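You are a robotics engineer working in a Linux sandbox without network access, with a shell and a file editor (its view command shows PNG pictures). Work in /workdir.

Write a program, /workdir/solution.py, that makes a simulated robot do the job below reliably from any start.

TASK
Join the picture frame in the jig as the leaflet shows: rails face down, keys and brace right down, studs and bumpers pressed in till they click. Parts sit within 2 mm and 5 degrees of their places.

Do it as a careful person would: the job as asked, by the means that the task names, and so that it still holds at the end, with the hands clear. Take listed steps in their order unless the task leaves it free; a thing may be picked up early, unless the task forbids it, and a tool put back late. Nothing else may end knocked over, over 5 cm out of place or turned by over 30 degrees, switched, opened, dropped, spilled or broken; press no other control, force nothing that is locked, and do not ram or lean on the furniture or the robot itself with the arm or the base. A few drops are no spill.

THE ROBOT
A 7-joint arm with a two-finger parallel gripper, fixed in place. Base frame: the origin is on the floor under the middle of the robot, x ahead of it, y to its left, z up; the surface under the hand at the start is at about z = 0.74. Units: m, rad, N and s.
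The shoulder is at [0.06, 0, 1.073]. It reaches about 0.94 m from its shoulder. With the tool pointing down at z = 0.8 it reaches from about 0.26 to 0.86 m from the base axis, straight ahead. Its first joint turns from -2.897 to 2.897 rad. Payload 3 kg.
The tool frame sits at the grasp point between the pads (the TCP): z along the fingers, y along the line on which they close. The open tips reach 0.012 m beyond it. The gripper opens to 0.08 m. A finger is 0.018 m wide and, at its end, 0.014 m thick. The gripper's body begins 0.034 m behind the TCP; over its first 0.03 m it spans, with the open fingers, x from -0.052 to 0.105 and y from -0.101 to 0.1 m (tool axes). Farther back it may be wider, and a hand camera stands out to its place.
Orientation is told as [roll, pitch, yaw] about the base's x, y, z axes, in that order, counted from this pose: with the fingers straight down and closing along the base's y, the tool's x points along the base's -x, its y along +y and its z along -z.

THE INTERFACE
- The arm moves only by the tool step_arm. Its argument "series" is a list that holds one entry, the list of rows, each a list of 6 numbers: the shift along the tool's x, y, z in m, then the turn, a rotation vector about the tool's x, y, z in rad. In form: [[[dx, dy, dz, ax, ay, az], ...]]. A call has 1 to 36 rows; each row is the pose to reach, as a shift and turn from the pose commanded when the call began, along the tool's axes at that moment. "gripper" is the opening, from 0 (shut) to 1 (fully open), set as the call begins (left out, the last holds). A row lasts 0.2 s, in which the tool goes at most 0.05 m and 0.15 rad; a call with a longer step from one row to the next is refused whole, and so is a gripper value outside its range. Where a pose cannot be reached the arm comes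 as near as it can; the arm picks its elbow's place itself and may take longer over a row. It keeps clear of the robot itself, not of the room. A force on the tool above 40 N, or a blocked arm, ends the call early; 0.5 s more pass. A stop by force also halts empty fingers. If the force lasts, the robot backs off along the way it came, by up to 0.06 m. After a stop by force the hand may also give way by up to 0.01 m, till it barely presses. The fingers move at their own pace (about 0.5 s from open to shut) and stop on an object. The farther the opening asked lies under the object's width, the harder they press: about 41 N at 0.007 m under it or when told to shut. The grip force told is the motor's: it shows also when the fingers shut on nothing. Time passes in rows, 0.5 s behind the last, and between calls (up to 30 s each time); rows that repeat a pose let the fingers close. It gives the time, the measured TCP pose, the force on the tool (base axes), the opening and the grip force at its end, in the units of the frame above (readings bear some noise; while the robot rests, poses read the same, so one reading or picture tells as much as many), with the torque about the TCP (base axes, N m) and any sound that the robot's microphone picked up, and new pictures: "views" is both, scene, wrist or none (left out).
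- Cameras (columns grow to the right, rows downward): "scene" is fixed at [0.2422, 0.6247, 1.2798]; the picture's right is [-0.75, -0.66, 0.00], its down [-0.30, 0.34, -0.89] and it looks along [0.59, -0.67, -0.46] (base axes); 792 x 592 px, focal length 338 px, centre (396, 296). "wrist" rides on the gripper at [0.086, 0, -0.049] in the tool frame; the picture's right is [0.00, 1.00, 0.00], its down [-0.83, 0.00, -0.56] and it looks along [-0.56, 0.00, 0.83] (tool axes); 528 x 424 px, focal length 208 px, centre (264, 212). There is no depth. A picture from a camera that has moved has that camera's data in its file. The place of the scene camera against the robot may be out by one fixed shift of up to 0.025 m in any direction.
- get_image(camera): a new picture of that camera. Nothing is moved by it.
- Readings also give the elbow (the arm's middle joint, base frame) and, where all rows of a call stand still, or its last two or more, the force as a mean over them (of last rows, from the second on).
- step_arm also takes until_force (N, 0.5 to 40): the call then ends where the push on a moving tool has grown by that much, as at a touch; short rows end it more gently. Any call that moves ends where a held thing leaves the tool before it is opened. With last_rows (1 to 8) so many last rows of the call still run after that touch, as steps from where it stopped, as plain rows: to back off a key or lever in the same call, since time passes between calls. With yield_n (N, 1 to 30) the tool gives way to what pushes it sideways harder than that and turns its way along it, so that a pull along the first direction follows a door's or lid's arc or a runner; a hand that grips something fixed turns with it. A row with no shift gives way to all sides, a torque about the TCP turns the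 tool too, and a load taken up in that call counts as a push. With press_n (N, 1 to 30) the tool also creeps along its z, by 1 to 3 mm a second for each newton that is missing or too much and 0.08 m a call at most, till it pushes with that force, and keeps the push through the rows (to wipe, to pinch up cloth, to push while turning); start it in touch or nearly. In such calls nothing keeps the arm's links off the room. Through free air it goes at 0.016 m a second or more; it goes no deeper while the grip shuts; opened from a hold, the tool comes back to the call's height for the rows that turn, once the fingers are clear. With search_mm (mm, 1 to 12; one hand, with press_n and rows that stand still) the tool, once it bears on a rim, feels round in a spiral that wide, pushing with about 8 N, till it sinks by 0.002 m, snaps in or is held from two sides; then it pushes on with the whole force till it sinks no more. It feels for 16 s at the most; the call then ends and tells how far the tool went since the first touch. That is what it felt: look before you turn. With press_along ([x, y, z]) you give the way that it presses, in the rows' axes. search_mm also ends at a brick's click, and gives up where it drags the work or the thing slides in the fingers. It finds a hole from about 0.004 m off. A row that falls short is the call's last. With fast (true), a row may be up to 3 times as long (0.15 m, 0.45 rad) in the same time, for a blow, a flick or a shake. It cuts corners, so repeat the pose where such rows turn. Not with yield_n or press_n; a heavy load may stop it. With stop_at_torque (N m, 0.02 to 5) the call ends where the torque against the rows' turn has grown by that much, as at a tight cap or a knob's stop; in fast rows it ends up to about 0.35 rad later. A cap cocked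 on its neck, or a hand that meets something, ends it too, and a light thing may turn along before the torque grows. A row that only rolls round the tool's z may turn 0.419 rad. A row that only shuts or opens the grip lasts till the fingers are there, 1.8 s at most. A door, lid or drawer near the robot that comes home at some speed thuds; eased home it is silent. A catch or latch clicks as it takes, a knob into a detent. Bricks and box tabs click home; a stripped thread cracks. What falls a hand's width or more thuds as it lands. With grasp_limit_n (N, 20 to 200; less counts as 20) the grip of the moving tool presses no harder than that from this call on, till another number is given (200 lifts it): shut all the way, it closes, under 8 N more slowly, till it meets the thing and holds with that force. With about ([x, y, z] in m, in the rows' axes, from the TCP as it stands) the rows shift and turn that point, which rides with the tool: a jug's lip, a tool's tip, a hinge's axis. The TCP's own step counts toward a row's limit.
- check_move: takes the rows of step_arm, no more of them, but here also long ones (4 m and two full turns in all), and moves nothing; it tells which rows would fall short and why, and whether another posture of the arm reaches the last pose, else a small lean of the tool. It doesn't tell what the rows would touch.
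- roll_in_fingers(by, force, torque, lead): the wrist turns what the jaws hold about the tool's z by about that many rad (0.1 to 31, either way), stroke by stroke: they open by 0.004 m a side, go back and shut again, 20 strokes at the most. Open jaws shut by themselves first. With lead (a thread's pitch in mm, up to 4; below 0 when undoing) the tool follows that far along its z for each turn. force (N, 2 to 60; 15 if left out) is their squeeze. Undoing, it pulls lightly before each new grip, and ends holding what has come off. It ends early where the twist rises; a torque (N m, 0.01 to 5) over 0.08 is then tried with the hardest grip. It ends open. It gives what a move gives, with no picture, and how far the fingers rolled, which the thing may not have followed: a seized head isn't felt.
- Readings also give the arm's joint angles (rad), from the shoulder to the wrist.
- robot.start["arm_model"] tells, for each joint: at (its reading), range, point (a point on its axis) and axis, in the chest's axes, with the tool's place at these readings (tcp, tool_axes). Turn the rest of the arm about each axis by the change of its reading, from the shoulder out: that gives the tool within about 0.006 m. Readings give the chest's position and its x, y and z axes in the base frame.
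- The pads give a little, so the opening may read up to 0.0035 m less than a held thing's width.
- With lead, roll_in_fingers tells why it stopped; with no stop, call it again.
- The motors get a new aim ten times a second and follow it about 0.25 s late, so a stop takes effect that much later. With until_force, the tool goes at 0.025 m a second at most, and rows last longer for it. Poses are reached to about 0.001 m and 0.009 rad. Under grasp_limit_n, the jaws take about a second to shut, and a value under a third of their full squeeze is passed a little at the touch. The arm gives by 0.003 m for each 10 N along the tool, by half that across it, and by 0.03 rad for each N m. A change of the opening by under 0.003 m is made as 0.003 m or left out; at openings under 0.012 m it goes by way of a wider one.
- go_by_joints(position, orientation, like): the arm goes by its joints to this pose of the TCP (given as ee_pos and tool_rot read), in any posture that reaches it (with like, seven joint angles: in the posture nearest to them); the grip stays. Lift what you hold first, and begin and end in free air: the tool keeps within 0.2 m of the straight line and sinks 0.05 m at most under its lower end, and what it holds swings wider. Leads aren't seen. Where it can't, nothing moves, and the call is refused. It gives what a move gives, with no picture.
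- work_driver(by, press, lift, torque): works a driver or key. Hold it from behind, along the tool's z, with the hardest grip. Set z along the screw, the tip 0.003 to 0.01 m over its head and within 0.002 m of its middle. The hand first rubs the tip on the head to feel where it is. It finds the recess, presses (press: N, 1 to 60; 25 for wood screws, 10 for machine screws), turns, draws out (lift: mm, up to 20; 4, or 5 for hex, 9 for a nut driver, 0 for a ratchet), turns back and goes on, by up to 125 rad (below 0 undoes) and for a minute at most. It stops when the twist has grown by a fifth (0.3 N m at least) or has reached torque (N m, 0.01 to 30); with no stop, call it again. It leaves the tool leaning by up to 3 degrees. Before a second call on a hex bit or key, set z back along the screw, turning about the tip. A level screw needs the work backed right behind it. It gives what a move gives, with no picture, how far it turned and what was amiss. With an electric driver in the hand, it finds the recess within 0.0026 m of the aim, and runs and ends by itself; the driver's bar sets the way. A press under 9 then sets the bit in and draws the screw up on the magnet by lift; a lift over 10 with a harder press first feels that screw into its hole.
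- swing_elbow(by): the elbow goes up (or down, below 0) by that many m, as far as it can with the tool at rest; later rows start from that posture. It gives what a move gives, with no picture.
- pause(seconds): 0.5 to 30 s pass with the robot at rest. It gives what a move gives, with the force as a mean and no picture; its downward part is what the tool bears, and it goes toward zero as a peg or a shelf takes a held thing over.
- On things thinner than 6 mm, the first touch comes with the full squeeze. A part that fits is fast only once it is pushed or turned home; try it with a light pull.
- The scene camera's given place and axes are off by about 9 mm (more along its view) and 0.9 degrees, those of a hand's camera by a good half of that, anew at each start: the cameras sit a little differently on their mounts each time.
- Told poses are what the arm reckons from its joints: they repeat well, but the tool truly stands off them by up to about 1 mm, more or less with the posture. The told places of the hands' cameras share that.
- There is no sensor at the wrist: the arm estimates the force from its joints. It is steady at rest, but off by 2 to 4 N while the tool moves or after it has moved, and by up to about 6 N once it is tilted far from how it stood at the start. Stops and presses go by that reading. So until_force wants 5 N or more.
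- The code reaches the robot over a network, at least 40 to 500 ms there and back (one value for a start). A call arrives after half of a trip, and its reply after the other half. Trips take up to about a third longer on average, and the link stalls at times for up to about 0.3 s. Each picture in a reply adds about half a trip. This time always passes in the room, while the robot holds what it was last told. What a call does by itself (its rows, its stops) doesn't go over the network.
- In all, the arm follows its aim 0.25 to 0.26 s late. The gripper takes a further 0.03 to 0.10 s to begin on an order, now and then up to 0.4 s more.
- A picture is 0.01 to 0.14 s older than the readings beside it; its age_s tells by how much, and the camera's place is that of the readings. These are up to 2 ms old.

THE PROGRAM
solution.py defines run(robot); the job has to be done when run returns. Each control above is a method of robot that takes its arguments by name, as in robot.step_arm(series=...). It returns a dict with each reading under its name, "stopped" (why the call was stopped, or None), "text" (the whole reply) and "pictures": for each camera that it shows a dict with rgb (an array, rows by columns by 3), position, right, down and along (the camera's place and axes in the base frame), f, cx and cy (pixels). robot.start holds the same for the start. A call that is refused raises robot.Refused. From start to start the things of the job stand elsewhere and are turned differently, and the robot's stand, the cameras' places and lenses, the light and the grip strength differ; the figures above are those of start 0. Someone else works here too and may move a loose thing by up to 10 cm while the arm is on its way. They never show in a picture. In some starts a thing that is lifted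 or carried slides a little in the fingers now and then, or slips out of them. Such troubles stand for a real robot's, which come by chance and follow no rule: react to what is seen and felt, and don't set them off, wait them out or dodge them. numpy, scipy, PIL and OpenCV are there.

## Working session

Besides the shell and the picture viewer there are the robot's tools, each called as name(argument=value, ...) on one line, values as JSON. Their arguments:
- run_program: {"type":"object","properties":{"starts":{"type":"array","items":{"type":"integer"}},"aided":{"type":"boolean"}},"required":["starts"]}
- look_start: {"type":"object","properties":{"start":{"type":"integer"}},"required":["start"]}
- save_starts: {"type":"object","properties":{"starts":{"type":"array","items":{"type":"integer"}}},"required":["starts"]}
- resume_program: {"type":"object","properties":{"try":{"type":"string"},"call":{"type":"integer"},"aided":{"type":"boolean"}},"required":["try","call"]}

Start 0 reads:
time_s: 0.0
ee_pos: [0.4434, -0.2215, 1.0621]
tool_rot: [0.002, 0.0, 0.0]
contact_force: [0.0, 0.0, 0.0]
ft_torque: [0.0, 0.0, 0.0]
grip_width: 0.08
gripper_force: 0.0
joint angles: [0.058, -0.356, -0.55, 2.419, -0.211, 1.042, -0.356]
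elbow: [0.0181, -0.0459, 1.394]
chest position: [-0.0, 0.0001, 1.073]
chest axes: [[1.0, 0.0, 0.0], [0.0, 1.0, 0.0], [0.0, 0.0, 1.0]]
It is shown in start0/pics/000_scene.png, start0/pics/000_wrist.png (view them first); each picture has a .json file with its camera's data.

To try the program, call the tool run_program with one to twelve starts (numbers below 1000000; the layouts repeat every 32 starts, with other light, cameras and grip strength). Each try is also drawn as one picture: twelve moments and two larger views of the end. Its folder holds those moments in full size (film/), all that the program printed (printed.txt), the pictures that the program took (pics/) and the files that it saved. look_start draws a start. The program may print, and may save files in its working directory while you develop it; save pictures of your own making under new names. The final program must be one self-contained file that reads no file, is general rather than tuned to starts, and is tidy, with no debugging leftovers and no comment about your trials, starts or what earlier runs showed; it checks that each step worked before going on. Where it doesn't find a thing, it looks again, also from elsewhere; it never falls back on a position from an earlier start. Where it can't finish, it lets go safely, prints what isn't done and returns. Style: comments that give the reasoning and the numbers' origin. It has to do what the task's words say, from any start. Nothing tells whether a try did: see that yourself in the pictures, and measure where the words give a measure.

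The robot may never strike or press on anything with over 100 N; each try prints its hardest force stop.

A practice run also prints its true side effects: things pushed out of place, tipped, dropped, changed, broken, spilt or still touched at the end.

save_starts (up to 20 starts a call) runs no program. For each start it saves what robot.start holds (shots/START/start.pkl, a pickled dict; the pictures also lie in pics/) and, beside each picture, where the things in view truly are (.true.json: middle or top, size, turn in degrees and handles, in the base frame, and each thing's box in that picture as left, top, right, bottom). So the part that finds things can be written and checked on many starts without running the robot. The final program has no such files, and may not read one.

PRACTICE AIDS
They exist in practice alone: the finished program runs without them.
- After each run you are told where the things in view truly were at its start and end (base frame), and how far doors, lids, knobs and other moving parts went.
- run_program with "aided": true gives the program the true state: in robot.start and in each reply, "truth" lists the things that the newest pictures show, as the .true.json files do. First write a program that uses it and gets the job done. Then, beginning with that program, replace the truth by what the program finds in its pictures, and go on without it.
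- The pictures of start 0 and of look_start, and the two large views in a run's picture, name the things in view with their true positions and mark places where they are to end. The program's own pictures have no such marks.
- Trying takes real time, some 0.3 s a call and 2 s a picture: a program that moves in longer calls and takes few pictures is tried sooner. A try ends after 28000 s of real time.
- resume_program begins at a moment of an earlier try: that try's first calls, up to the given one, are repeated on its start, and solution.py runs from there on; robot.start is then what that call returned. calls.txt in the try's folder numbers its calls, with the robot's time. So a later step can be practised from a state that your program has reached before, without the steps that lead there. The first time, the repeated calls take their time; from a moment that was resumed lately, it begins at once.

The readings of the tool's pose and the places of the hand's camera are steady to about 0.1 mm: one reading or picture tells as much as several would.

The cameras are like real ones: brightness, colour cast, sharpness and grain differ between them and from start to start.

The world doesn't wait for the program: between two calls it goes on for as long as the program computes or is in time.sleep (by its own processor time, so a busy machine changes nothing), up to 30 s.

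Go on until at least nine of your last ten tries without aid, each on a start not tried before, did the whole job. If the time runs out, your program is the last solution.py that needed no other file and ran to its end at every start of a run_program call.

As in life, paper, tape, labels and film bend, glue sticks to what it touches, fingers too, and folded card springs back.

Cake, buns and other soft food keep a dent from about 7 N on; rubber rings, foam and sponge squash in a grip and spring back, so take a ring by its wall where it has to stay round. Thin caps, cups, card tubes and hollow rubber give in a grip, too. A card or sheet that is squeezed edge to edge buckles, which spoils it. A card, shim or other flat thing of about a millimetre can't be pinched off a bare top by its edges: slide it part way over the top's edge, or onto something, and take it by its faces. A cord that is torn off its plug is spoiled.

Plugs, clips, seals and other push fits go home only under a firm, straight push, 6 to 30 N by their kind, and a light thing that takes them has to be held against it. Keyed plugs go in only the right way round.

```bash
cd /workdir; ls -laR . | head -50; cat start0/pics/*.json; nproc; free -g
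```

```text
.:
total 16
drwxr-xr-x  4 agent agent 4096 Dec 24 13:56 .
drwxr-xr-x 22 root  root  4096 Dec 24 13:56 ..
drwxr-xr-x  2 agent agent 4096 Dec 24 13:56 pics
drwxr-xr-x  3 agent agent 4096 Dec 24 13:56 start0

./pics:
total 8
drwxr-xr-x 2 agent agent 4096 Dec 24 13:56 .
drwxr-xr-x 4 agent agent 4096 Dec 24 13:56 ..

./start0:
total 12
drwxr-xr-x 3 agent agent 4096 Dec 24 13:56 .
drwxr-xr-x 4 agent agent 4096 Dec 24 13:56 ..
drwxr-xr-x 2 agent agent 4096 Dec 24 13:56 pics

./start0/pics:
total 844
drwxr-xr-x 2 agent agent   4096 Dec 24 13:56 .
drwxr-xr-x 3 agent agent   4096 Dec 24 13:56 ..
-rw-r--r-- 1 agent agent    199 Jan  1  1970 000_scene.json
-rw-r--r-- 1 agent agent 569595 Jan  1  1970 000_scene.png
-rw-r--r-- 1 agent agent    195 Jan  1  1970 000_wrist.json
-rw-r--r-- 1 agent agent 272104 Jan  1  1970 000_wrist.png
{"position": [0.2422, 0.6247, 1.2798], "right": [-0.7507, -0.6607, 0.0], "down": [-0.3015, 0.3426, -0.8898], "along": [0.5879, -0.6679, -0.4564], "f": 337.9, "cx": 396.0, "cy": 296.0, "age_s": 0.137}{"position": [0.3573, -0.2223, 1.1115], "right": [0.0009, 1.0, 0.0021], "down": [0.8262, -0.002, 0.5633], "along": [0.5633, 0.0012, -0.8262], "f": 207.9, "cx": 264.0, "cy": 212.0, "age_s": 0.112}2
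               total        used        free      shared  buff/cache   available
Mem:               3           0           3           0           0           3
Swap:              0           0           0
```

View /workdir/start0/pics/000_scene.png

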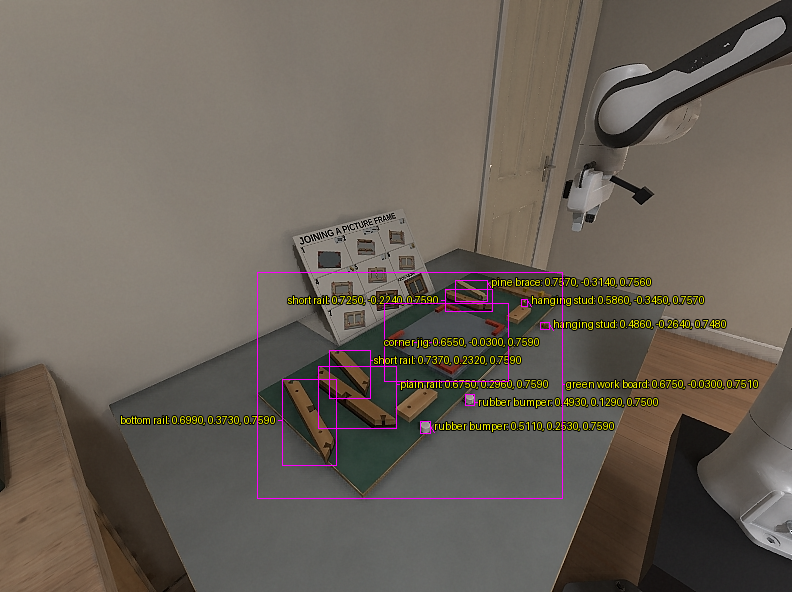

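View /workdir/start0/pics/000_wrist.png

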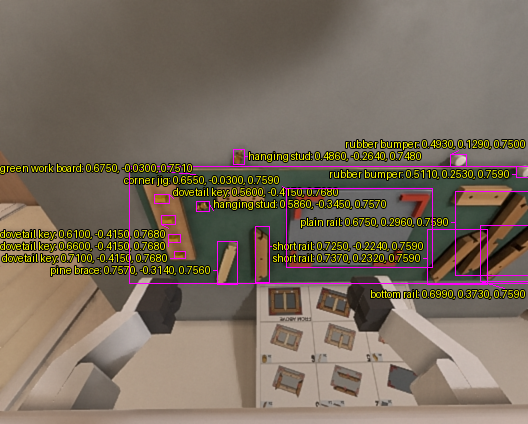

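save_starts(starts=[0,1,2,3,4,5,6,7,8,9,10,11,12,13,14,15])

```text
shots/0: start.pkl, pics/000_scene.true.json, pics/000_wrist.true.json
shots/1: start.pkl, pics/000_scene.true.json, pics/000_wrist.true.json
shots/2: start.pkl, pics/000_scene.true.json, pics/000_wrist.true.json
shots/3: start.pkl, pics/000_scene.true.json, pics/000_wrist.true.json
shots/4: start.pkl, pics/000_scene.true.json, pics/000_wrist.true.json
shots/5: start.pkl, pics/000_scene.true.json, pics/000_wrist.true.json
shots/6: start.pkl, pics/000_scene.true.json, pics/000_wrist.true.json
shots/7: start.pkl, pics/000_scene.true.json, pics/000_wrist.true.json
shots/8: start.pkl, pics/000_scene.true.json, pics/000_wrist.true.json
shots/9: start.pkl, pics/000_scene.true.json, pics/000_wrist.true.json
shots/10: start.pkl, pics/000_scene.true.json, pics/000_wrist.true.json
shots/11: start.pkl, pics/000_scene.true.json, pics/000_wrist.true.json
shots/12: start.pkl, pics/000_scene.true.json, pics/000_wrist.true.json
shots/13: start.pkl, pics/000_scene.true.json, pics/000_wrist.true.json
shots/14: start.pkl, pics/000_scene.true.json, pics/000_wrist.true.json
shots/15: start.pkl, pics/000_scene.true.json, pics/000_wrist.true.json
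```

look_start(start=1)

```text
time_s: 0.0
ee_pos: [0.0454, 0.5277, 1.0897]
tool_rot: [0.0, 0.0, -0.002]
contact_force: [0.0, 0.0, 0.0]
ft_torque: [0.0, 0.0, 0.0]
grip_width: 0.08
gripper_force: 0.1
joint angles: [1.288, -0.077, 0.304, 2.107, 0.026, 1.108, 1.581]
elbow: [0.051, 0.059, 1.3939]
chest position: [-0.0002, -0.0001, 1.0731]
chest axes: [[1.0, 0.0, 0.0], [0.0, 1.0, 0.0], [0.0, 0.0, 1.0]]
pictures: runs/002_start1/pics/000_scene.png, runs/002_start1/pics/000_wrist.png
```

```bash
cd /workdir; ls -R shots/0; cat shots/0/pics/000_scene.true.json; echo; cat shots/0/pics/000_wrist.true.json; python3 -c "
import pickle
d=pickle.load(open('shots/0/start.pkl','rb'))
for k,v in d.items():
    if k!='pictures': print(k, v)
print(d['pictures']['wrist'].keys())
"
```

```text
shots/0:
pics
start.pkl

shots/0/pics:
000_scene.json
000_scene.png
000_scene.true.json
000_wrist.json
000_wrist.png
000_wrist.true.json
{"time_s": 0.0, "things": [{"name": "bottom rail", "centre": [0.699, 0.373, 0.759], "size": [0.23, 0.032, 0.021], "yaw": 166.0, "tilt": 0, "foot_top_z": [0.749, 0.77], "box": [282, 379, 336, 465]}, {"name": "plain rail", "centre": [0.675, 0.296, 0.759], "size": [0.23, 0.032, 0.021], "yaw": 0.0, "tilt": 0, "foot_top_z": [0.749, 0.77], "box": [318, 366, 396, 428]}, {"name": "short rail", "centre": [0.737, 0.232, 0.759], "size": [0.17, 0.032, 0.021], "yaw": 167.0, "tilt": 0, "foot_top_z": [0.749, 0.77], "box": [329, 350, 370, 398]}, {"name": "short rail", "centre": [0.725, -0.224, 0.759], "size": [0.17, 0.032, 0.021], "yaw": 0.0, "tilt": 0, "foot_top_z": [0.749, 0.77], "box": [445, 289, 492, 311]}, {"name": "dovetail key", "centre": [0.56, -0.415, 0.768], "size": [0.02, 0.011, 0.014], "yaw": -90.0, "tilt": 0, "foot_top_z": [0.761, 0.775]}, {"name": "dovetail key", "centre":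 [0.61, -0.415, 0.768], "size": [0.02, 0.011, 0.014], "yaw": -90.0, "tilt": 0, "foot_top_z": [0.761, 0.775]}, {"name": "dovetail key", "centre": [0.66, -0.415, 0.768], "size": [0.02, 0.011, 0.014], "yaw": -90.0, "tilt": 0, "foot_top_z": [0.761, 0.775]}, {"name": "dovetail key", "centre": [0.71, -0.415, 0.768], "size": [0.02, 0.011, 0.014], "yaw": -90.0, "tilt": 0, "foot_top_z": [0.761, 0.775]}, {"name": "pine brace", "centre": [0.757, -0.314, 0.756], "size": [0.022, 0.141, 0.014], "yaw": -108.0, "tilt": 0, "foot_top_z": [0.749, 0.763], "box": [455, 280, 487, 301]}, {"name": "hanging stud", "centre": [0.486, -0.264, 0.748], "size": [0.016, 0.016, 0.025], "yaw": -115.0, "tilt": 90, "foot_top_z": [0.739, 0.757], "box": [540, 322, 549, 329]}, {"name": "rubber bumper", "centre": [0.511, 0.253, 0.759], "size": [0.018, 0.018, 0.021], "yaw": -38.0, "tilt": 0, "foot_top_z": [0.749, 0.77], "box": [420, 421, 430, 433]}, {"name": "hanging stud", "centre": [0.586, -0.345, 0.757], "size": [0.016, 0.016, 0.025], "yaw": 119.0, "tilt": 90, "foot_top_z": [0.749, 0.765], "box": [521, 299, 527, 306]}, {"name": "rubber bumper", "centre": [0.493, 0.129, 0.75], "size": [0.018, 0.018, 0.021], "yaw": -118.0, "tilt": 0, "foot_top_z": [0.74, 0.761], "box": [465, 394, 474, 405]}, {"name": "corner jig", "centre": [0.655, -0.03, 0.759], "size": [0.27, 0.21, 0.021], "yaw": -90.0, "tilt": 0, "foot_top_z": [0.749, 0.77], "box": [384, 303, 508, 381]}, {"name": "green work board", "centre": [0.675, -0.03, 0.751], "size": [0.88, 0.33, 0.023], "yaw": -90.0, "tilt": 0, "foot_top_z": [0.74, 0.763], "box": [257, 272, 562, 498]}]}
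{"time_s": 0.0, "things": [{"name": "bottom rail", "centre": [0.699, 0.373, 0.759], "size": [0.23, 0.032, 0.021], "yaw": 166.0, "tilt": 0, "foot_top_z": [0.749, 0.77], "box": [480, 225, 528, 281]}, {"name": "plain rail", "centre": [0.675, 0.296, 0.759], "size": [0.23, 0.032, 0.021], "yaw": 0.0, "tilt": 0, "foot_top_z": [0.749, 0.77], "box": [455, 191, 528, 275]}, {"name": "short rail", "centre": [0.737, 0.232, 0.759], "size": [0.17, 0.032, 0.021], "yaw": 167.0, "tilt": 0, "foot_top_z": [0.749, 0.77], "box": [427, 229, 487, 284]}, {"name": "short rail", "centre": [0.725, -0.224, 0.759], "size": [0.17, 0.032, 0.021], "yaw": 0.0, "tilt": 0, "foot_top_z": [0.749, 0.77], "box": [255, 226, 269, 282]}, {"name": "dovetail key", "centre": [0.56, -0.415, 0.768], "size": [0.02, 0.011, 0.014], "yaw": -90.0, "tilt": 0, "foot_top_z": [0.761, 0.775], "box": [154, 194, 169, 203]}, {"name": "dovetail key", "centre": [0.61, -0.415, 0.768], "size": [0.02, 0.011, 0.014], "yaw": -90.0, "tilt": 0, "foot_top_z": [0.761, 0.775], "box": [161, 215, 175, 224]}, {"name": "dovetail key", "centre": [0.66, -0.415, 0.768], "size": [0.02, 0.011, 0.014], "yaw": -90.0, "tilt": 0, "foot_top_z": [0.761, 0.775], "box": [168, 234, 180, 242]}, {"name": "dovetail key", "centre": [0.71, -0.415, 0.768], "size": [0.02, 0.011, 0.014], "yaw": -90.0, "tilt": 0, "foot_top_z": [0.761, 0.775], "box": [174, 251, 185, 258]}, {"name": "pine brace", "centre": [0.757, -0.314, 0.756], "size": [0.022, 0.141, 0.014], "yaw": -108.0, "tilt": 0, "foot_top_z": [0.749, 0.763], "box": [217, 241, 237, 284]}, {"name": "hanging stud", "centre": [0.486, -0.264, 0.748], "size": [0.016, 0.016, 0.025], "yaw": -115.0, "tilt": 90, "foot_top_z": [0.739, 0.757], "box": [233, 149, 244, 164]}, {"name": "rubber bumper", "centre": [0.511, 0.253, 0.759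], "size": [0.018, 0.018, 0.021], "yaw": -38.0, "tilt": 0, "foot_top_z": [0.749, 0.77], "box": [516, 166, 528, 177]}, {"name": "hanging stud", "centre": [0.586, -0.345, 0.757], "size": [0.016, 0.016, 0.025], "yaw": 119.0, "tilt": 90, "foot_top_z": [0.749, 0.765], "box": [196, 201, 209, 211]}, {"name": "rubber bumper", "centre": [0.493, 0.129, 0.75], "size": [0.018, 0.018, 0.021], "yaw": -118.0, "tilt": 0, "foot_top_z": [0.74, 0.761], "box": [450, 154, 466, 166]}, {"name": "corner jig", "centre": [0.655, -0.03, 0.759], "size": [0.27, 0.21, 0.021], "yaw": -90.0, "tilt": 0, "foot_top_z": [0.749, 0.77], "box": [286, 188, 432, 267]}, {"name": "green work board", "centre": [0.675, -0.03, 0.751], "size": [0.88, 0.33, 0.023], "yaw": -90.0, "tilt": 0, "foot_top_z": [0.74, 0.763], "box": [129, 166, 528, 283]}]}stopped None
text time_s: 0.0
ee_pos: [0.4434, -0.2215, 1.0621]
tool_rot: [0.002, 0.0, 0.0]
contact_force: [0.0, 0.0, 0.0]
ft_torque: [0.0, 0.0, 0.0]
grip_width: 0.08
gripper_force: 0.0
joint angles: [0.058, -0.356, -0.55, 2.419, -0.211, 1.042, -0.356]
elbow: [0.0181, -0.0459, 1.394]
chest position: [-0.0, 0.0001, 1.073]
chest axes: [[1.0, 0.0, 0.0], [0.0, 1.0, 0.0], [0.0, 0.0, 1.0]]
time_s 0.0
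ee_pos [0.4434, -0.2215, 1.0621]
tool_rot [0.002, 0.0, 0.0]
contact_force [0.0, 0.0, 0.0]
ft_torque [0.0, 0.0, 0.0]
grip_width 0.08
gripper_force 0.0
joint angles [0.058, -0.356, -0.55, 2.419, -0.211, 1.042, -0.356]
elbow [0.0181, -0.0459, 1.394]
chest position [-0.0, 0.0001, 1.073]
chest axes [[1.0, 0.0, 0.0], [0.0, 1.0, 0.0], [0.0, 0.0, 1.0]]
arm_model {'at': [0.05742, -0.35657, -0.54995, 2.4185, -0.21118, 1.04144, -0.35535], 'range': [[-2.86234, 2.86234], [-1.72788, 1.72788], [-2.86234, 2.86234], [0.10472, 3.03687], [-2.86234, 2.86234], [-0.57596, 3.12414], [-3.64774, 2.07694]], 'point': [[0.06, 0.0, 0.0], [0.06, 0.0, 0.0], [-0.0501, -0.0063, 0.2961], [0.0181, -0.0456, 0.3207], [0.3609, -0.1913, 0.1961], [0.3609, -0.1913, 0.1961], [0.4434, -0.2218, 0.0891]], 'axis': [[0.0, 0.0, 1.0], [-0.0573, 0.9984, 0.0], [-0.3486, -0.02, 0.9371], [0.44, 0.8792, 0.1825], [0.809, -0.3, -0.5055], [0.3486, 0.9373, 0.0017], [0.0, 0.0018, -1.0]], 'slides': [False, False, False, False, False, False, False], 'tcp': [0.4434, -0.2216, -0.0109], 'tool_axes': [[-1.0, 0.0007, 0.0], [0.0007, 1.0, 0.0018], [0.0, 0.0018, -1.0]]}
dict_keys(['position', 'right', 'down', 'along', 'f', 'cx', 'cy', 'age_s', 'rgb'])
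```

View /workdir/runs/002_start1/pics/000_scene.png

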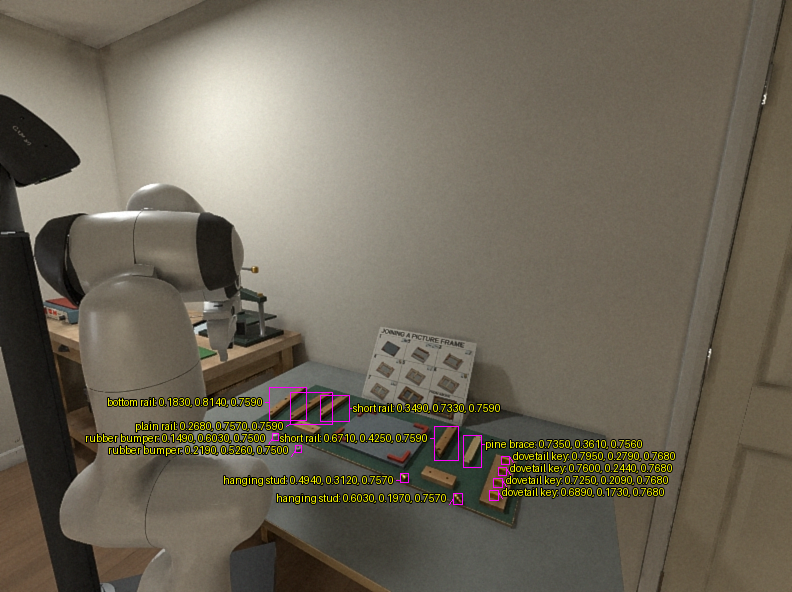

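View /workdir/runs/002_start1/pics/000_wrist.png

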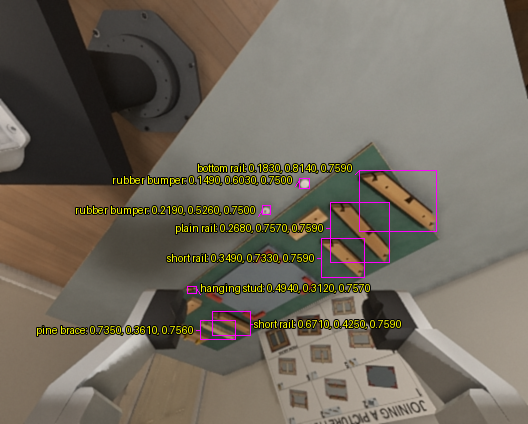

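```bash
cd /workdir; cat > /tmp/dump.py <<'E'
import json,sys,pickle,numpy as np
for s in range(int(sys.argv[1]),int(sys.argv[2])):
    th={}
    L=[]
    for c in ('scene','wrist'):
        t=json.load(open(f'shots/{s}/pics/000_{c}.true.json'))['things']
        for x in t:
            k=(x['name'],tuple(x['centre']))
            if k not in th: th[k]=x
    d=pickle.load(open(f'shots/{s}/start.pkl','rb'))
    jig=[x for x in th.values() if x['name']=='corner jig'][0]
    print('==',s,d['ee_pos'],d['tool_rot'],'jig',jig['centre'],jig['yaw'],'sh',d['arm_model']['point'][0],d['chest position'], 'f',d['pictures']['wrist']['f'],d['pictures']['wrist']['rgb'].shape)
    a=np.radians(jig['yaw']); R=np.array([[np.cos(a),np.sin(a)],[-np.sin(a),np.cos(a)]])
    for x in sorted(th.values(),key=lambda x:x['name']):
        p=R@(np.array(x['centre'][:2])-jig['centre'][:2])
        print('   %-18s %7.3f %7.3f z%.3f yaw %6.1f tilt %d'%(x['name'],p[0],p[1],x['centre'][2],(x['yaw']-jig['yaw']+180)%360-180,x['tilt']),x['size'],x['foot_top_z'], 'r=%.2f'%np.hypot(x['centre'][0]-.06,x['centre'][1]))
E
python3 /tmp/dump.py 0 8
```

```text
== 0 [0.4434, -0.2215, 1.0621] [0.002, 0.0, 0.0] jig [0.655, -0.03, 0.759] -90.0 sh [0.06, 0.0, 0.0] [-0.0, 0.0001, 1.073] f 207.9 (424, 528, 3)
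   bottom rail         -0.403   0.044 z0.759 yaw -104.0 tilt 0 [0.23, 0.032, 0.021] [0.749, 0.77] r=0.74
   corner jig           0.000   0.000 z0.759 yaw    0.0 tilt 0 [0.27, 0.21, 0.021] [0.749, 0.77] r=0.60
   dovetail key         0.385  -0.095 z0.768 yaw    0.0 tilt 0 [0.02, 0.011, 0.014] [0.761, 0.775] r=0.65
   dovetail key         0.385  -0.045 z0.768 yaw    0.0 tilt 0 [0.02, 0.011, 0.014] [0.761, 0.775] r=0.69
   dovetail key         0.385   0.005 z0.768 yaw    0.0 tilt 0 [0.02, 0.011, 0.014] [0.761, 0.775] r=0.73
   dovetail key         0.385   0.055 z0.768 yaw    0.0 tilt 0 [0.02, 0.011, 0.014] [0.761, 0.775] r=0.77
   green work board     0.000   0.020 z0.751 yaw    0.0 tilt 0 [0.88, 0.33, 0.023] [0.74, 0.763] r=0.62
   hanging stud         0.234  -0.169 z0.748 yaw  -25.0 tilt 90 [0.016, 0.016, 0.025] [0.739, 0.757] r=0.50
   hanging stud         0.315  -0.069 z0.757 yaw -151.0 tilt 90 [0.016, 0.016, 0.025] [0.749, 0.765] r=0.63
   pine brace           0.284   0.102 z0.756 yaw  -18.0 tilt 0 [0.022, 0.141, 0.014] [0.749, 0.763] r=0.76
   plain rail          -0.326   0.020 z0.759 yaw   90.0 tilt 0 [0.23, 0.032, 0.021] [0.749, 0.77] r=0.68
   rubber bumper       -0.283  -0.144 z0.759 yaw   52.0 tilt 0 [0.018, 0.018, 0.021] [0.749, 0.77] r=0.52
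   rubber bumper       -0.159  -0.162 z0.750 yaw  -28.0 tilt 0 [0.018, 0.018, 0.021] [0.74, 0.761] r=0.45
   short rail          -0.262   0.082 z0.759 yaw -103.0 tilt 0 [0.17, 0.032, 0.021] [0.749, 0.77] r=0.72
   short rail           0.194   0.070 z0.759 yaw   90.0 tilt 0 [0.17, 0.032, 0.021] [0.749, 0.77] r=0.70Traceback (most recent call last):
  File "/tmp/dump.py", line 11, in <module>
    jig=[x for x in th.values() if x['name']=='corner jig'][0]
        ~~~~~~~~~~~~~~~~~~~~~~~~~~~~~~~~~~~~~~~~~~~~~~~~~~~^^^
IndexError: list index out of range
```

save_starts(starts=[16,17,18,19,20,21,22,23,24,25,26,27,28,29,30,31])

```text
shots/16: start.pkl, pics/000_scene.true.json, pics/000_wrist.true.json
shots/17: start.pkl, pics/000_scene.true.json, pics/000_wrist.true.json
shots/18: start.pkl, pics/000_scene.true.json, pics/000_wrist.true.json
shots/19: start.pkl, pics/000_scene.true.json, pics/000_wrist.true.json
shots/20: start.pkl, pics/000_scene.true.json, pics/000_wrist.true.json
shots/21: start.pkl, pics/000_scene.true.json, pics/000_wrist.true.json
shots/22: start.pkl, pics/000_scene.true.json, pics/000_wrist.true.json
shots/23: start.pkl, pics/000_scene.true.json, pics/000_wrist.true.json
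shots/24: start.pkl, pics/000_scene.true.json, pics/000_wrist.true.json
shots/25: start.pkl, pics/000_scene.true.json, pics/000_wrist.true.json
shots/26: start.pkl, pics/000_scene.true.json, pics/000_wrist.true.json
shots/27: start.pkl, pics/000_scene.true.json, pics/000_wrist.true.json
shots/28: start.pkl, pics/000_scene.true.json, pics/000_wrist.true.json
shots/29: start.pkl, pics/000_scene.true.json, pics/000_wrist.true.json
shots/30: start.pkl, pics/000_scene.true.json, pics/000_wrist.true.json
shots/31: start.pkl, pics/000_scene.true.json, pics/000_wrist.true.json
```

```bash
cd /workdir; cat > /tmp/dump.py <<'E'
import json,sys,pickle,numpy as np
for s in range(int(sys.argv[1]),int(sys.argv[2])):
    th={}
    for c in ('scene','wrist'):
        t=json.load(open(f'shots/{s}/pics/000_{c}.true.json'))['things']
        for x in t:
            k=(x['name'],tuple(x['centre']))
            if k not in th: th[k]=x
    d=pickle.load(open(f'shots/{s}/start.pkl','rb'))
    j=[x for x in th.values() if x['name']=='corner jig']
    keys=[x for x in th.values() if x['name']=='dovetail key']
    print('==',s,d['ee_pos'],d['tool_rot'],'jig',[(a['centre'],a['yaw']) for a in j],'sh',d['arm_model']['point'][0],d['chest position'][2], 'f',d['pictures']['wrist']['f'],d['pictures']['wrist']['rgb'].shape, d['pictures']['scene']['position'], sorted(set(x['name'] for x in th.values())-{'bottom rail','corner jig','dovetail key','green work board','hanging stud','pine brace','plain rail','rubber bumper','short rail'}))
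    if not j or len(sys.argv)>3: continue
    jig=j[0]
    a=np.radians(jig['yaw']); R=np.array([[np.cos(a),np.sin(a)],[-np.sin(a),np.cos(a)]])
    for x in sorted(th.values(),key=lambda x:x['name']):
        p=R@(np.array(x['centre'][:2])-jig['centre'][:2])
        print('   %-18s %7.3f %7.3f z%.3f yaw %6.1f tilt %d'%(x['name'],p[0],p[1],x['centre'][2],(x['yaw']-jig['yaw']+180)%360-180,x['tilt']),x['size'],x['foot_top_z'], 'r=%.2f'%np.hypot(x['centre'][0]-.06,x['centre'][1]))
E
python3 /tmp/dump.py 0 32 short; python3 /tmp/dump.py 2 7
```

```text
== 0 [0.4434, -0.2215, 1.0621] [0.002, 0.0, 0.0] jig [([0.655, -0.03, 0.759], -90.0)] sh [0.06, 0.0, 0.0] 1.073 f 207.9 (424, 528, 3) [0.2422 0.6247 1.2798] []
== 1 [0.0454, 0.5277, 1.0897] [0.0, 0.0, -0.002] jig [] sh [0.06, 0.0, 0.0] 1.0731 f 207.9 (424, 528, 3) [ 0.2306 -0.4647  1.4489] []
== 2 [0.4827, 0.1792, 1.0241] [0.0, 0.0, 0.0] jig [([0.655, -0.03, 0.759], -90.0)] sh [0.06, 0.0, 0.0] 1.0731 f 207.9 (424, 528, 3) [ 0.2365 -0.4758  1.2732] []
== 3 [0.36, 0.3108, 1.0878] [0.002, 0.0, -0.002] jig [] sh [0.06, 0.0, 0.0] 1.073 f 207.9 (424, 528, 3) [ 0.0714 -0.6259  1.4374] []
== 4 [0.4796, 0.1417, 1.0135] [-0.002, 0.0, 0.002] jig [([0.52, 0.477, 0.759], -45.0)] sh [0.06, 0.0, 0.0] 1.0729 f 207.9 (424, 528, 3) [0.2186 0.6322 1.4238] []
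== 5 [0.4052, 0.2667, 1.0525] [0.0, 0.0, 0.0] jig [([0.52, 0.477, 0.759], -45.0)] sh [0.06, 0.0, 0.0] 1.073 f 207.9 (424, 528, 3) [0.0701 0.6409 1.2664] []
== 6 [0.2933, -0.3497, 1.0694] [0.0, 0.0, 0.0] jig [] sh [0.06, 0.0, 0.0] 1.0729 f 207.9 (424, 528, 3) [0.0631 0.6192 1.2795] []
== 7 [0.3663, 0.342, 1.0729] [-0.002, 0.001, 0.002] jig [([0.52, 0.478, 0.759], -45.0)] sh [0.06, 0.0, 0.0] 1.073 f 207.9 (424, 528, 3) [0.0715 0.6384 1.2683] []
== 8 [0.407, -0.0269, 1.0122] [0.0, 0.0, 0.002] jig [] sh [0.06, 0.0, 0.0] 1.0731 f 207.9 (424, 528, 3) [0.2221 0.631  1.4245] []
== 9 [0.1159, 0.4234, 1.0097] [0.0, 0.0, 0.0] jig [] sh [0.06, 0.0, 0.0] 1.0731 f 207.9 (424, 528, 3) [0.3927 0.6353 1.4231] []
== 10 [0.4198, 0.1323, 1.0861] [0.0, 0.0, 0.0] jig [] sh [0.06, 0.0, 0.0] 1.073 f 207.9 (424, 528, 3) [0.0681 0.6199 1.2831] []
== 11 [0.4028, 0.1921, 1.0944] [0.0, 0.0, 0.0] jig [] sh [0.06, 0.0, 0.0] 1.073 f 207.9 (424, 528, 3) [ 0.4003 -0.6226  1.4311] []
== 12 [0.4664, 0.135, 1.0411] [0.0, -0.002, 0.0] jig [([0.605, 0.02, 0.759], -90.0)] sh [0.06, 0.0, 0.0] 1.073 f 207.9 (424, 528, 3) [0.0758 0.4876 1.2724] []
== 13 [0.4249, 0.0551, 1.0108] [0.0, 0.0, 0.0] jig [([0.605, 0.02, 0.759], -90.0)] sh [0.06, 0.0, 0.0] 1.073 f 207.9 (424, 528, 3) [ 0.0608 -0.6233  1.4351] []
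== 14 [0.4773, 0.085, 1.0572] [0.0, 0.0, 0.001] jig [([0.605, -0.13, 0.759], -90.0)] sh [0.06, 0.0, 0.0] 1.0729 f 207.9 (424, 528, 3) [0.0605 0.62   1.2767] []
== 15 [0.5069, -0.0241, 1.069] [0.0, 0.0, 0.0] jig [([0.655, -0.03, 0.759], -90.0)] sh [0.06, 0.0, 0.0] 1.0731 f 207.9 (424, 528, 3) [ 0.0624 -0.6234  1.2757] []
== 16 [0.3944, 0.1136, 1.0661] [0.0, 0.0, 0.002] jig [] sh [0.06, 0.0, 0.0] 1.0731 f 207.9 (424, 528, 3) [0.0683 0.4944 1.4245] []
== 17 [0.4285, 0.3602, 0.9981] [0.0, 0.0, 0.0] jig [([0.449, 0.548, 0.759], -45.0)] sh [0.06, 0.0, 0.0] 1.073 f 207.9 (424, 528, 3) [ 0.217  -0.6235  1.4303] []
== 18 [0.3974, 0.1115, 1.0844] [0.0, 0.0, 0.0] jig [] sh [0.06, 0.0, 0.0] 1.073 f 207.9 (424, 528, 3) [ 0.0694 -0.4805  1.4313] []
== 19 [0.4218, 0.2102, 1.0097] [-0.002, 0.0, 0.002] jig [([0.655, 0.07, 0.759], -90.0)] sh [0.06, 0.0, 0.0] 1.073 f 207.9 (424, 528, 3) [ 0.0762 -0.4759  1.2844] []
== 20 [0.5, 0.0212, 1.0548] [0.0, 0.0, 0.0] jig [] sh [0.06, 0.0, 0.0] 1.073 f 207.9 (424, 528, 3) [ 0.2191 -0.465   1.2829] []
== 21 [0.3701, -0.2137, 1.0313] [0.0, 0.0, 0.0] jig [([0.605, 0.02, 0.759], -90.0)] sh [0.06, 0.0, 0.0] 1.0729 f 207.9 (424, 528, 3) [0.2282 0.4739 1.271 ] []
== 22 [0.3881, -0.2145, 1.0083] [0.001, 0.0, 0.0] jig [([0.655, -0.08, 0.759], -90.0)] sh [0.06, 0.0, 0.0] 1.073 f 207.9 (424, 528, 3) [0.2387 0.6237 1.2774] []
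== 23 [0.4471, 0.1801, 1.0593] [0.0, 0.0, 0.0] jig [([0.655, -0.03, 0.759], -90.0)] sh [0.06, 0.0, 0.0] 1.0729 f 207.9 (424, 528, 3) [ 0.0791 -0.6341  1.4389] []
== 24 [0.4263, 0.3214, 0.9973] [0.002, 0.0, 0.0] jig [] sh [0.06, 0.0, 0.0] 1.0733 f 207.9 (424, 528, 3) [ 0.4171 -0.6251  1.2743] []
== 25 [0.454, -0.2492, 1.0666] [0.002, -0.001, 0.0] jig [([0.655, -0.03, 0.759], -90.0)] sh [0.06, 0.0, 0.0] 1.0731 f 207.9 (424, 528, 3) [0.0793 0.6295 1.2847] []
== 26 [0.3718, 0.4192, 1.0392] [0.002, 0.0, 0.0] jig [([0.59, 0.407, 0.759], -45.0)] sh [0.06, 0.0, 0.0] 1.073 f 207.9 (424, 528, 3) [ 0.4007 -0.6143  1.4446] []
== 27 [0.3257, -0.3591, 1.0902] [0.002, 0.0, 0.002] jig [] sh [0.06, 0.0, 0.0] 1.0731 f 207.9 (424, 528, 3) [ 0.4074 -0.6312  1.4252] []
== 28 [0.2434, 0.3787, 1.0329] [0.0, 0.0, 0.002] jig [([0.52, 0.478, 0.759], -45.0)] sh [0.06, 0.0, 0.0] 1.0728 f 207.9 (424, 528, 3) [0.3962 0.4874 1.2617] []
== 29 [0.414, 0.1469, 1.0391] [0.0, 0.0, 0.0] jig [] sh [0.06, 0.0, 0.0] 1.0731 f 207.9 (424, 528, 3) [ 0.0731 -0.6341  1.4318] []
== 30 [0.3482, -0.1706, 1.0888] [0.0, 0.0, 0.0] jig [([0.605, -0.03, 0.759], -90.0)] sh [0.06, 0.0, 0.0] 1.073 f 207.9 (424, 528, 3) [0.071  0.4768 1.2759] []
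== 31 [0.4197, -0.1599, 1.0225] [0.002, 0.0, -0.004] jig [] sh [0.06, 0.0, 0.0] 1.0732 f 207.9 (424, 528, 3) [0.414  0.6279 1.2698] []
== 2 [0.4827, 0.1792, 1.0241] [0.0, 0.0, 0.0] jig [([0.655, -0.03, 0.759], -90.0)] sh [0.06, 0.0, 0.0] 1.0731 f 207.9 (424, 528, 3) [ 0.2365 -0.4758  1.2732] []
   bottom rail         -0.401   0.020 z0.759 yaw   90.0 tilt 0 [0.23, 0.032, 0.021] [0.749, 0.77] r=0.72
   corner jig           0.000   0.000 z0.759 yaw    0.0 tilt 0 [0.27, 0.21, 0.021] [0.749, 0.77] r=0.60
   dovetail key         0.385  -0.095 z0.768 yaw    0.0 tilt 0 [0.02, 0.011, 0.014] [0.761, 0.775] r=0.65
   dovetail key         0.385  -0.045 z0.768 yaw    0.0 tilt 0 [0.02, 0.011, 0.014] [0.761, 0.775] r=0.69
   dovetail key         0.385   0.005 z0.768 yaw    0.0 tilt 0 [0.02, 0.011, 0.014] [0.761, 0.775] r=0.73
   dovetail key         0.385   0.055 z0.768 yaw    0.0 tilt 0 [0.02, 0.011, 0.014] [0.761, 0.775] r=0.77
   green work board     0.000   0.020 z0.751 yaw    0.0 tilt 0 [0.88, 0.33, 0.023] [0.74, 0.763] r=0.62
   hanging stud         0.179  -0.091 z0.757 yaw  131.0 tilt 90 [0.016, 0.016, 0.025] [0.749, 0.765] r=0.55
   hanging stud         0.260  -0.090 z0.766 yaw    0.0 tilt 0 [0.016, 0.016, 0.025] [0.754, 0.779] r=0.58
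   pine brace           0.331   0.159 z0.756 yaw   39.0 tilt 0 [0.022, 0.141, 0.014] [0.749, 0.763] r=0.84
   plain rail          -0.353   0.018 z0.759 yaw   90.0 tilt 0 [0.23, 0.032, 0.021] [0.749, 0.77] r=0.69
   rubber bumper       -0.250  -0.192 z0.750 yaw -101.0 tilt 0 [0.018, 0.018, 0.021] [0.74, 0.761] r=0.46
   rubber bumper       -0.171  -0.190 z0.750 yaw -116.0 tilt 0 [0.018, 0.018, 0.021] [0.74, 0.761] r=0.43
   short rail          -0.251   0.060 z0.759 yaw   90.0 tilt 0 [0.17, 0.032, 0.021] [0.749, 0.77] r=0.69
   short rail           0.194   0.070 z0.759 yaw   90.0 tilt 0 [0.17, 0.032, 0.021] [0.749, 0.77] r=0.70
== 3 [0.36, 0.3108, 1.0878] [0.002, 0.0, -0.002] jig [] sh [0.06, 0.0, 0.0] 1.073 f 207.9 (424, 528, 3) [ 0.0714 -0.6259  1.4374] []
== 4 [0.4796, 0.1417, 1.0135] [-0.002, 0.0, 0.002] jig [([0.52, 0.477, 0.759], -45.0)] sh [0.06, 0.0, 0.0] 1.0729 f 207.9 (424, 528, 3) [0.2186 0.6322 1.4238] []
   bottom rail         -0.402   0.020 z0.759 yaw   90.0 tilt 0 [0.23, 0.032, 0.021] [0.749, 0.77] r=0.80
   corner jig           0.000   0.000 z0.759 yaw    0.0 tilt 0 [0.27, 0.21, 0.021] [0.749, 0.77] r=0.66
   dovetail key         0.385  -0.095 z0.768 yaw    0.0 tilt 0 [0.02, 0.011, 0.014] [0.761, 0.775] r=0.68
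   dovetail key         0.385  -0.045 z0.768 yaw    0.0 tilt 0 [0.02, 0.011, 0.014] [0.761, 0.775] r=0.72
   dovetail key         0.384   0.005 z0.768 yaw    0.0 tilt 0 [0.02, 0.011, 0.014] [0.761, 0.775] r=0.76
   dovetail key         0.385   0.055 z0.768 yaw    0.0 tilt 0 [0.02, 0.011, 0.014] [0.761, 0.775] r=0.81
   green work board     0.000   0.020 z0.751 yaw    0.0 tilt 0 [0.88, 0.33, 0.023] [0.74, 0.763] r=0.68
   hanging stud         0.177  -0.102 z0.757 yaw  124.0 tilt 90 [0.016, 0.016, 0.025] [0.749, 0.765] r=0.58
   hanging stud         0.338  -0.086 z0.757 yaw  160.0 tilt 90 [0.016, 0.016, 0.025] [0.749, 0.765] r=0.66
   pine brace           0.354   0.127 z0.756 yaw  123.0 tilt 0 [0.022, 0.141, 0.014] [0.749, 0.763] r=0.86
   plain rail          -0.327   0.020 z0.759 yaw   90.0 tilt 0 [0.23, 0.032, 0.021] [0.749, 0.77] r=0.76
   rubber bumper       -0.237  -0.131 z0.759 yaw  -24.0 tilt 0 [0.018, 0.018, 0.021] [0.749, 0.77] r=0.59
   rubber bumper       -0.117  -0.134 z0.759 yaw   73.0 tilt 0 [0.018, 0.018, 0.021] [0.749, 0.77] r=0.54
   short rail          -0.247   0.076 z0.759 yaw  -81.0 tilt 0 [0.17, 0.032, 0.021] [0.749, 0.77] r=0.78
   short rail           0.193   0.070 z0.759 yaw   90.0 tilt 0 [0.17, 0.032, 0.021] [0.749, 0.77] r=0.75
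== 5 [0.4052, 0.2667, 1.0525] [0.0, 0.0, 0.0] jig [([0.52, 0.477, 0.759], -45.0)] sh [0.06, 0.0, 0.0] 1.073 f 207.9 (424, 528, 3) [0.0701 0.6409 1.2664] []
   bottom rail         -0.421   0.006 z0.759 yaw   67.0 tilt 0 [0.23, 0.032, 0.021] [0.749, 0.77] r=0.80
   corner jig           0.000   0.000 z0.759 yaw    0.0 tilt 0 [0.27, 0.21, 0.021] [0.749, 0.77] r=0.66
   dovetail key         0.385  -0.095 z0.768 yaw    0.0 tilt 0 [0.02, 0.011, 0.014] [0.761, 0.775] r=0.68
   dovetail key         0.385  -0.045 z0.768 yaw    0.0 tilt 0 [0.02, 0.011, 0.014] [0.761, 0.775] r=0.72
   dovetail key         0.384   0.005 z0.768 yaw    0.0 tilt 0 [0.02, 0.011, 0.014] [0.761, 0.775] r=0.76
   dovetail key         0.385   0.055 z0.768 yaw    0.0 tilt 0 [0.02, 0.011, 0.014] [0.761, 0.775] r=0.81
   green work board     0.000   0.020 z0.751 yaw    0.0 tilt 0 [0.88, 0.33, 0.023] [0.74, 0.763] r=0.68
   hanging stud         0.215  -0.126 z0.757 yaw  -62.0 tilt 90 [0.016, 0.016, 0.025] [0.748, 0.766] r=0.57
   hanging stud         0.273  -0.119 z0.757 yaw -102.0 tilt 90 [0.016, 0.016, 0.025] [0.748, 0.766] r=0.60
   pine brace           0.296   0.071 z0.756 yaw  121.0 tilt 0 [0.022, 0.141, 0.014] [0.749, 0.763] r=0.79
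   plain rail          -0.327   0.020 z0.759 yaw   90.0 tilt 0 [0.23, 0.032, 0.021] [0.749, 0.77] r=0.76
   rubber bumper       -0.276  -0.122 z0.759 yaw -123.0 tilt 0 [0.018, 0.018, 0.021] [0.749, 0.77] r=0.61
   rubber bumper       -0.218  -0.182 z0.750 yaw  153.0 tilt 0 [0.018, 0.018, 0.021] [0.74, 0.761] r=0.53
   short rail          -0.251   0.060 z0.759 yaw   90.0 tilt 0 [0.17, 0.032, 0.021] [0.749, 0.77] r=0.77
   short rail           0.193   0.070 z0.759 yaw   90.0 tilt 0 [0.17, 0.032, 0.021] [0.749, 0.77] r=0.75
== 6 [0.2933, -0.3497, 1.0694] [0.0, 0.0, 0.0] jig [] sh [0.06, 0.0, 0.0] 1.0729 f 207.9 (424, 528, 3) [0.0631 0.6192 1.2795] []
```

```bash
cd /workdir; cat > lib0.py <<'E'
import numpy as np, cv2, pickle
from scipy.spatial.transform import Rotation as Rot
R0=np.diag([-1.,1,-1])
def rot_of(r): return Rot.from_euler('xyz',r['tool_rot']).as_matrix()@R0
def down(yaw,pitch=0): return Rot.from_euler('xyz',[0,pitch,yaw]).as_matrix()@R0
class A:
    def __init__(s,robot):
        s.r=robot; s.last=robot.start; s.p=np.array(s.last['ee_pos']); s.R=rot_of(s.last)
    def go(s,p,R=None,views='none',**k):
        p=np.array(p,float); R=s.R if R is None else R
        d=s.R.T@(p-s.p); rv=Rot.from_matrix(s.R.T@R).as_rotvec()
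        n=int(max(1,np.ceil(np.linalg.norm(d)/.04),np.ceil(np.linalg.norm(rv)/.13)))
        rows=[list(map(float,np.r_[d,rv]*(i+1)/n)) for i in range(n)]
        rows.append(rows[-1])
        s.last=s.r.step_arm(series=[rows],views=views,**k)
        s.p,s.R=p,R
        print('go',np.round(p,4),'->',s.last['ee_pos'],s.last['tool_rot'],s.last['stopped'],s.last['contact_force'])
        return s.last
E
cat > explore.py <<'E'
def run(robot):
    a=A(robot)
    def cam_at(target,dist,yaw,pitch):
        R=down(yaw,pitch)
        al=R@np.array([-.563,0,.826])
        c=np.array(target)-dist*al
        return c-R@np.array([.086,0,-.049]),R
    r=a.go([.6,-.03,.98],down(0),views='wrist'); print(r['text'])
    a.go([.70,-.03,.95],down(0,-.3),views='wrist')
    a.go([.76,-.03,.95],down(0,-.1),views='wrist')
    a.go([.78,-.03,.95],down(0,0),views='wrist')
    for y in (-.03,.15,.3,-.2,-.38):
        a.go([.64,y,.88],down(0,0),views='wrist')
        a.go([.66,y,.88],down(0,.55),views='wrist')
    for x,y in [(.5,-.27),(.58,-.33),(.66,-.41),(.74,-.3),(.72,-.22),(.5,.13),(.58,.23),(.6,.33),(.76,.33),(.58,.08),(.73,.08)]:
        a.go([x,y,.88],down(0,0))
        a.go([x,y,.81],down(0,0),views='wrist')
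        a.go([x,y,.88],down(0,0))
E
cat lib0.py explore.py > solution.py
```

```text
(no output)
```

run_program(starts=[0], aided=true)

```text
start 0: the program ran to its end; ended at 77 s after 47 calls; force stops 0; side effects: none; picture: runs/004_start0/film.png
truly, at the start (base frame, m): bottom rail middle [0.699, 0.373, 0.759], turned 166.0 degrees; plain rail middle [0.675, 0.296, 0.759], turned 0.0 degrees; short rail middle [0.737, 0.232, 0.759], turned 167.0 degrees; short rail middle [0.725, -0.224, 0.759], turned 0.0 degrees; dovetail key middle [0.56, -0.415, 0.768], turned -90.0 degrees; dovetail key middle [0.61, -0.415, 0.768], turned -90.0 degrees; dovetail key middle [0.66, -0.415, 0.768], turned -90.0 degrees; dovetail key middle [0.71, -0.415, 0.768], turned -90.0 degrees; pine brace middle [0.757, -0.314, 0.756], turned -108.0 degrees; hanging stud middle [0.486, -0.264, 0.748], turned -115.0 degrees; rubber bumper middle [0.511, 0.253, 0.759], turned -38.0 degrees; hanging stud middle [0.586, -0.345, 0.757], turned 119.0 degrees; rubber bumper middle [0.493, 0.129, 0.75], turned -118.0 degrees; corner jig middle [0.655, -0.03, 0.759], turned -90.0 degrees; green work board middle [0.675, -0.03, 0.751], turned -90.0 degrees
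truly, at the end (base frame, m): bottom rail middle [0.699, 0.373, 0.759], turned 166.0 degrees; plain rail middle [0.675, 0.296, 0.759], turned 0.0 degrees; short rail middle [0.737, 0.232, 0.759], turned 167.0 degrees; short rail middle [0.725, -0.224, 0.759], turned 0.0 degrees; pine brace middle [0.757, -0.314, 0.756], turned -108.0 degrees; hanging stud middle [0.486, -0.264, 0.748], turned -115.0 degrees; rubber bumper middle [0.511, 0.253, 0.759], turned -38.0 degrees; hanging stud middle [0.586, -0.345, 0.757], turned 119.0 degrees; rubber bumper middle [0.493, 0.129, 0.75], turned -118.0 degrees; corner jig middle [0.655, -0.03, 0.759], turned -90.0 degrees; green work board middle [0.675, -0.03, 0.751], turned -90.0 degrees; joining leaflet middle [0.945, -0.03, 0.873], turned -90.0 degrees
[-0.3, 0.7, -1.2]
go [ 0.66 -0.41  0.88] -> [0.6574, -0.4097, 0.8795] [0.0, -0.023, 0.0] None [0.3, 1.4, -0.1]
go [ 0.66 -0.41  0.81] -> [0.6593, -0.4096, 0.8104] [-0.002, -0.023, 0.0] None [0.9, 0.5, 0.1]
go [ 0.66 -0.41  0.88] -> [0.658, -0.4092, 0.8807] [-0.002, -0.023, 0.0] None [-0.6, 2.1, -1.6]
go [ 0.74 -0.3   0.88] -> [0.7381, -0.2995, 0.8818] [-0.002, -0.023, 0.0] None [-0.6, -0.1, -1.0]
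go [ 0.74 -0.3   0.81] -> [0.7388, -0.2997, 0.8121] [0.0, -0.023, 0.0] None [1.3, 1.0, -0.8]
go [ 0.74 -0.3   0.88] -> [0.7379, -0.2992, 0.8821] [-0.002, -0.023, 0.0] None [-0.1, 0.7, -0.1]
go [ 0.72 -0.22  0.88] -> [0.7181, -0.2189, 0.8818] [-0.002, -0.023, 0.0] None [1.2, 0.1, 0.1]
go [ 0.72 -0.22  0.81] -> [0.72, -0.2193, 0.8113] [-0.002, -0.023, 0.0] None [0.2, 1.3, 0.0]
go [ 0.72 -0.22  0.88] -> [0.7181, -0.2199, 0.8819] [-0.002, -0.023, 0.0] None [0.6, 1.0, -0.7]
go [0.5  0.13 0.88] -> [0.498, 0.131, 0.8763] [-0.002, -0.023, 0.0] None [0.2, 0.5, -1.4]
go [0.5  0.13 0.81] -> [0.4994, 0.1306, 0.8061] [0.0, -0.023, 0.0] None [1.1, 0.8, 0.6]
go [0.5  0.13 0.88] -> [0.4978, 0.1302, 0.876] [-0.002, -0.023, 0.0] None [-1.2, 0.7, -0.5]
go [0.58 0.23 0.88] -> [0.5784, 0.2311, 0.8775] [-0.002, -0.021, 0.0] None [-0.8, 0.2, 0.9]
go [0.58 0.23 0.81] -> [0.5798, 0.2304, 0.8079] [-0.002, -0.023, 0.0] None [0.8, 1.6, -0.6]
go [0.58 0.23 0.88] -> [0.5782, 0.2307, 0.8783] [0.0, -0.023, 0.0] None [0.4, 2.2, -0.9]
go [0.6  0.33 0.88] -> [0.5978, 0.3307, 0.8786] [-0.002, -0.023, 0.0] None [0.4, 0.2, -0.8]
go [0.6  0.33 0.81] -> [0.5994, 0.3304, 0.8084] [-0.002, -0.023, 0.0] None [1.8, 1.4, 0.9]
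go [0.6  0.33 0.88] -> [0.5978, 0.3307, 0.8788] [0.0, -0.023, 0.0] None [0.7, 0.4, -0.4]
go [0.76 0.33 0.88] -> [0.7587, 0.3299, 0.8824] [-0.002, -0.021, 0.0] None [0.0, 1.9, -1.2]
go [0.76 0.33 0.81] -> [0.7596, 0.3306, 0.813] [0.0, -0.023, 0.0] None [1.2, 1.4, -1.0]
go [0.76 0.33 0.88] -> [0.758, 0.3307, 0.883] [-0.002, -0.023, 0.0] None [0.8, 2.0, -1.2]
go [0.58 0.08 0.88] -> [0.5779, 0.0805, 0.8785] [0.0, -0.024, 0.0] None [0.6, 1.8, -0.8]
go [0.58 0.08 0.81] -> [0.5794, 0.0805, 0.808] [-0.002, -0.023, 0.0] None [-0.8, 2.3, -0.9]
go [0.58 0.08 0.88] -> [0.5781, 0.0806, 0.8788] [-0.002, -0.023, 0.0] None [1.0, 0.7, -1.2]
go [0.73 0.08 0.88] -> [0.7281, 0.0804, 0.882] [0.0, -0.021, 0.0] None [0.4, 2.4, 0.2]
go [0.73 0.08 0.81] -> [0.7301, 0.0798, 0.812] [-0.002, -0.022, 0.0] None [0.9, 2.2, 0.4]
go [0.73 0.08 0.88] -> [0.7279, 0.0807, 0.8816] [-0.002, -0.022, 0.0] None [0.7, 1.7, 0.3]
```

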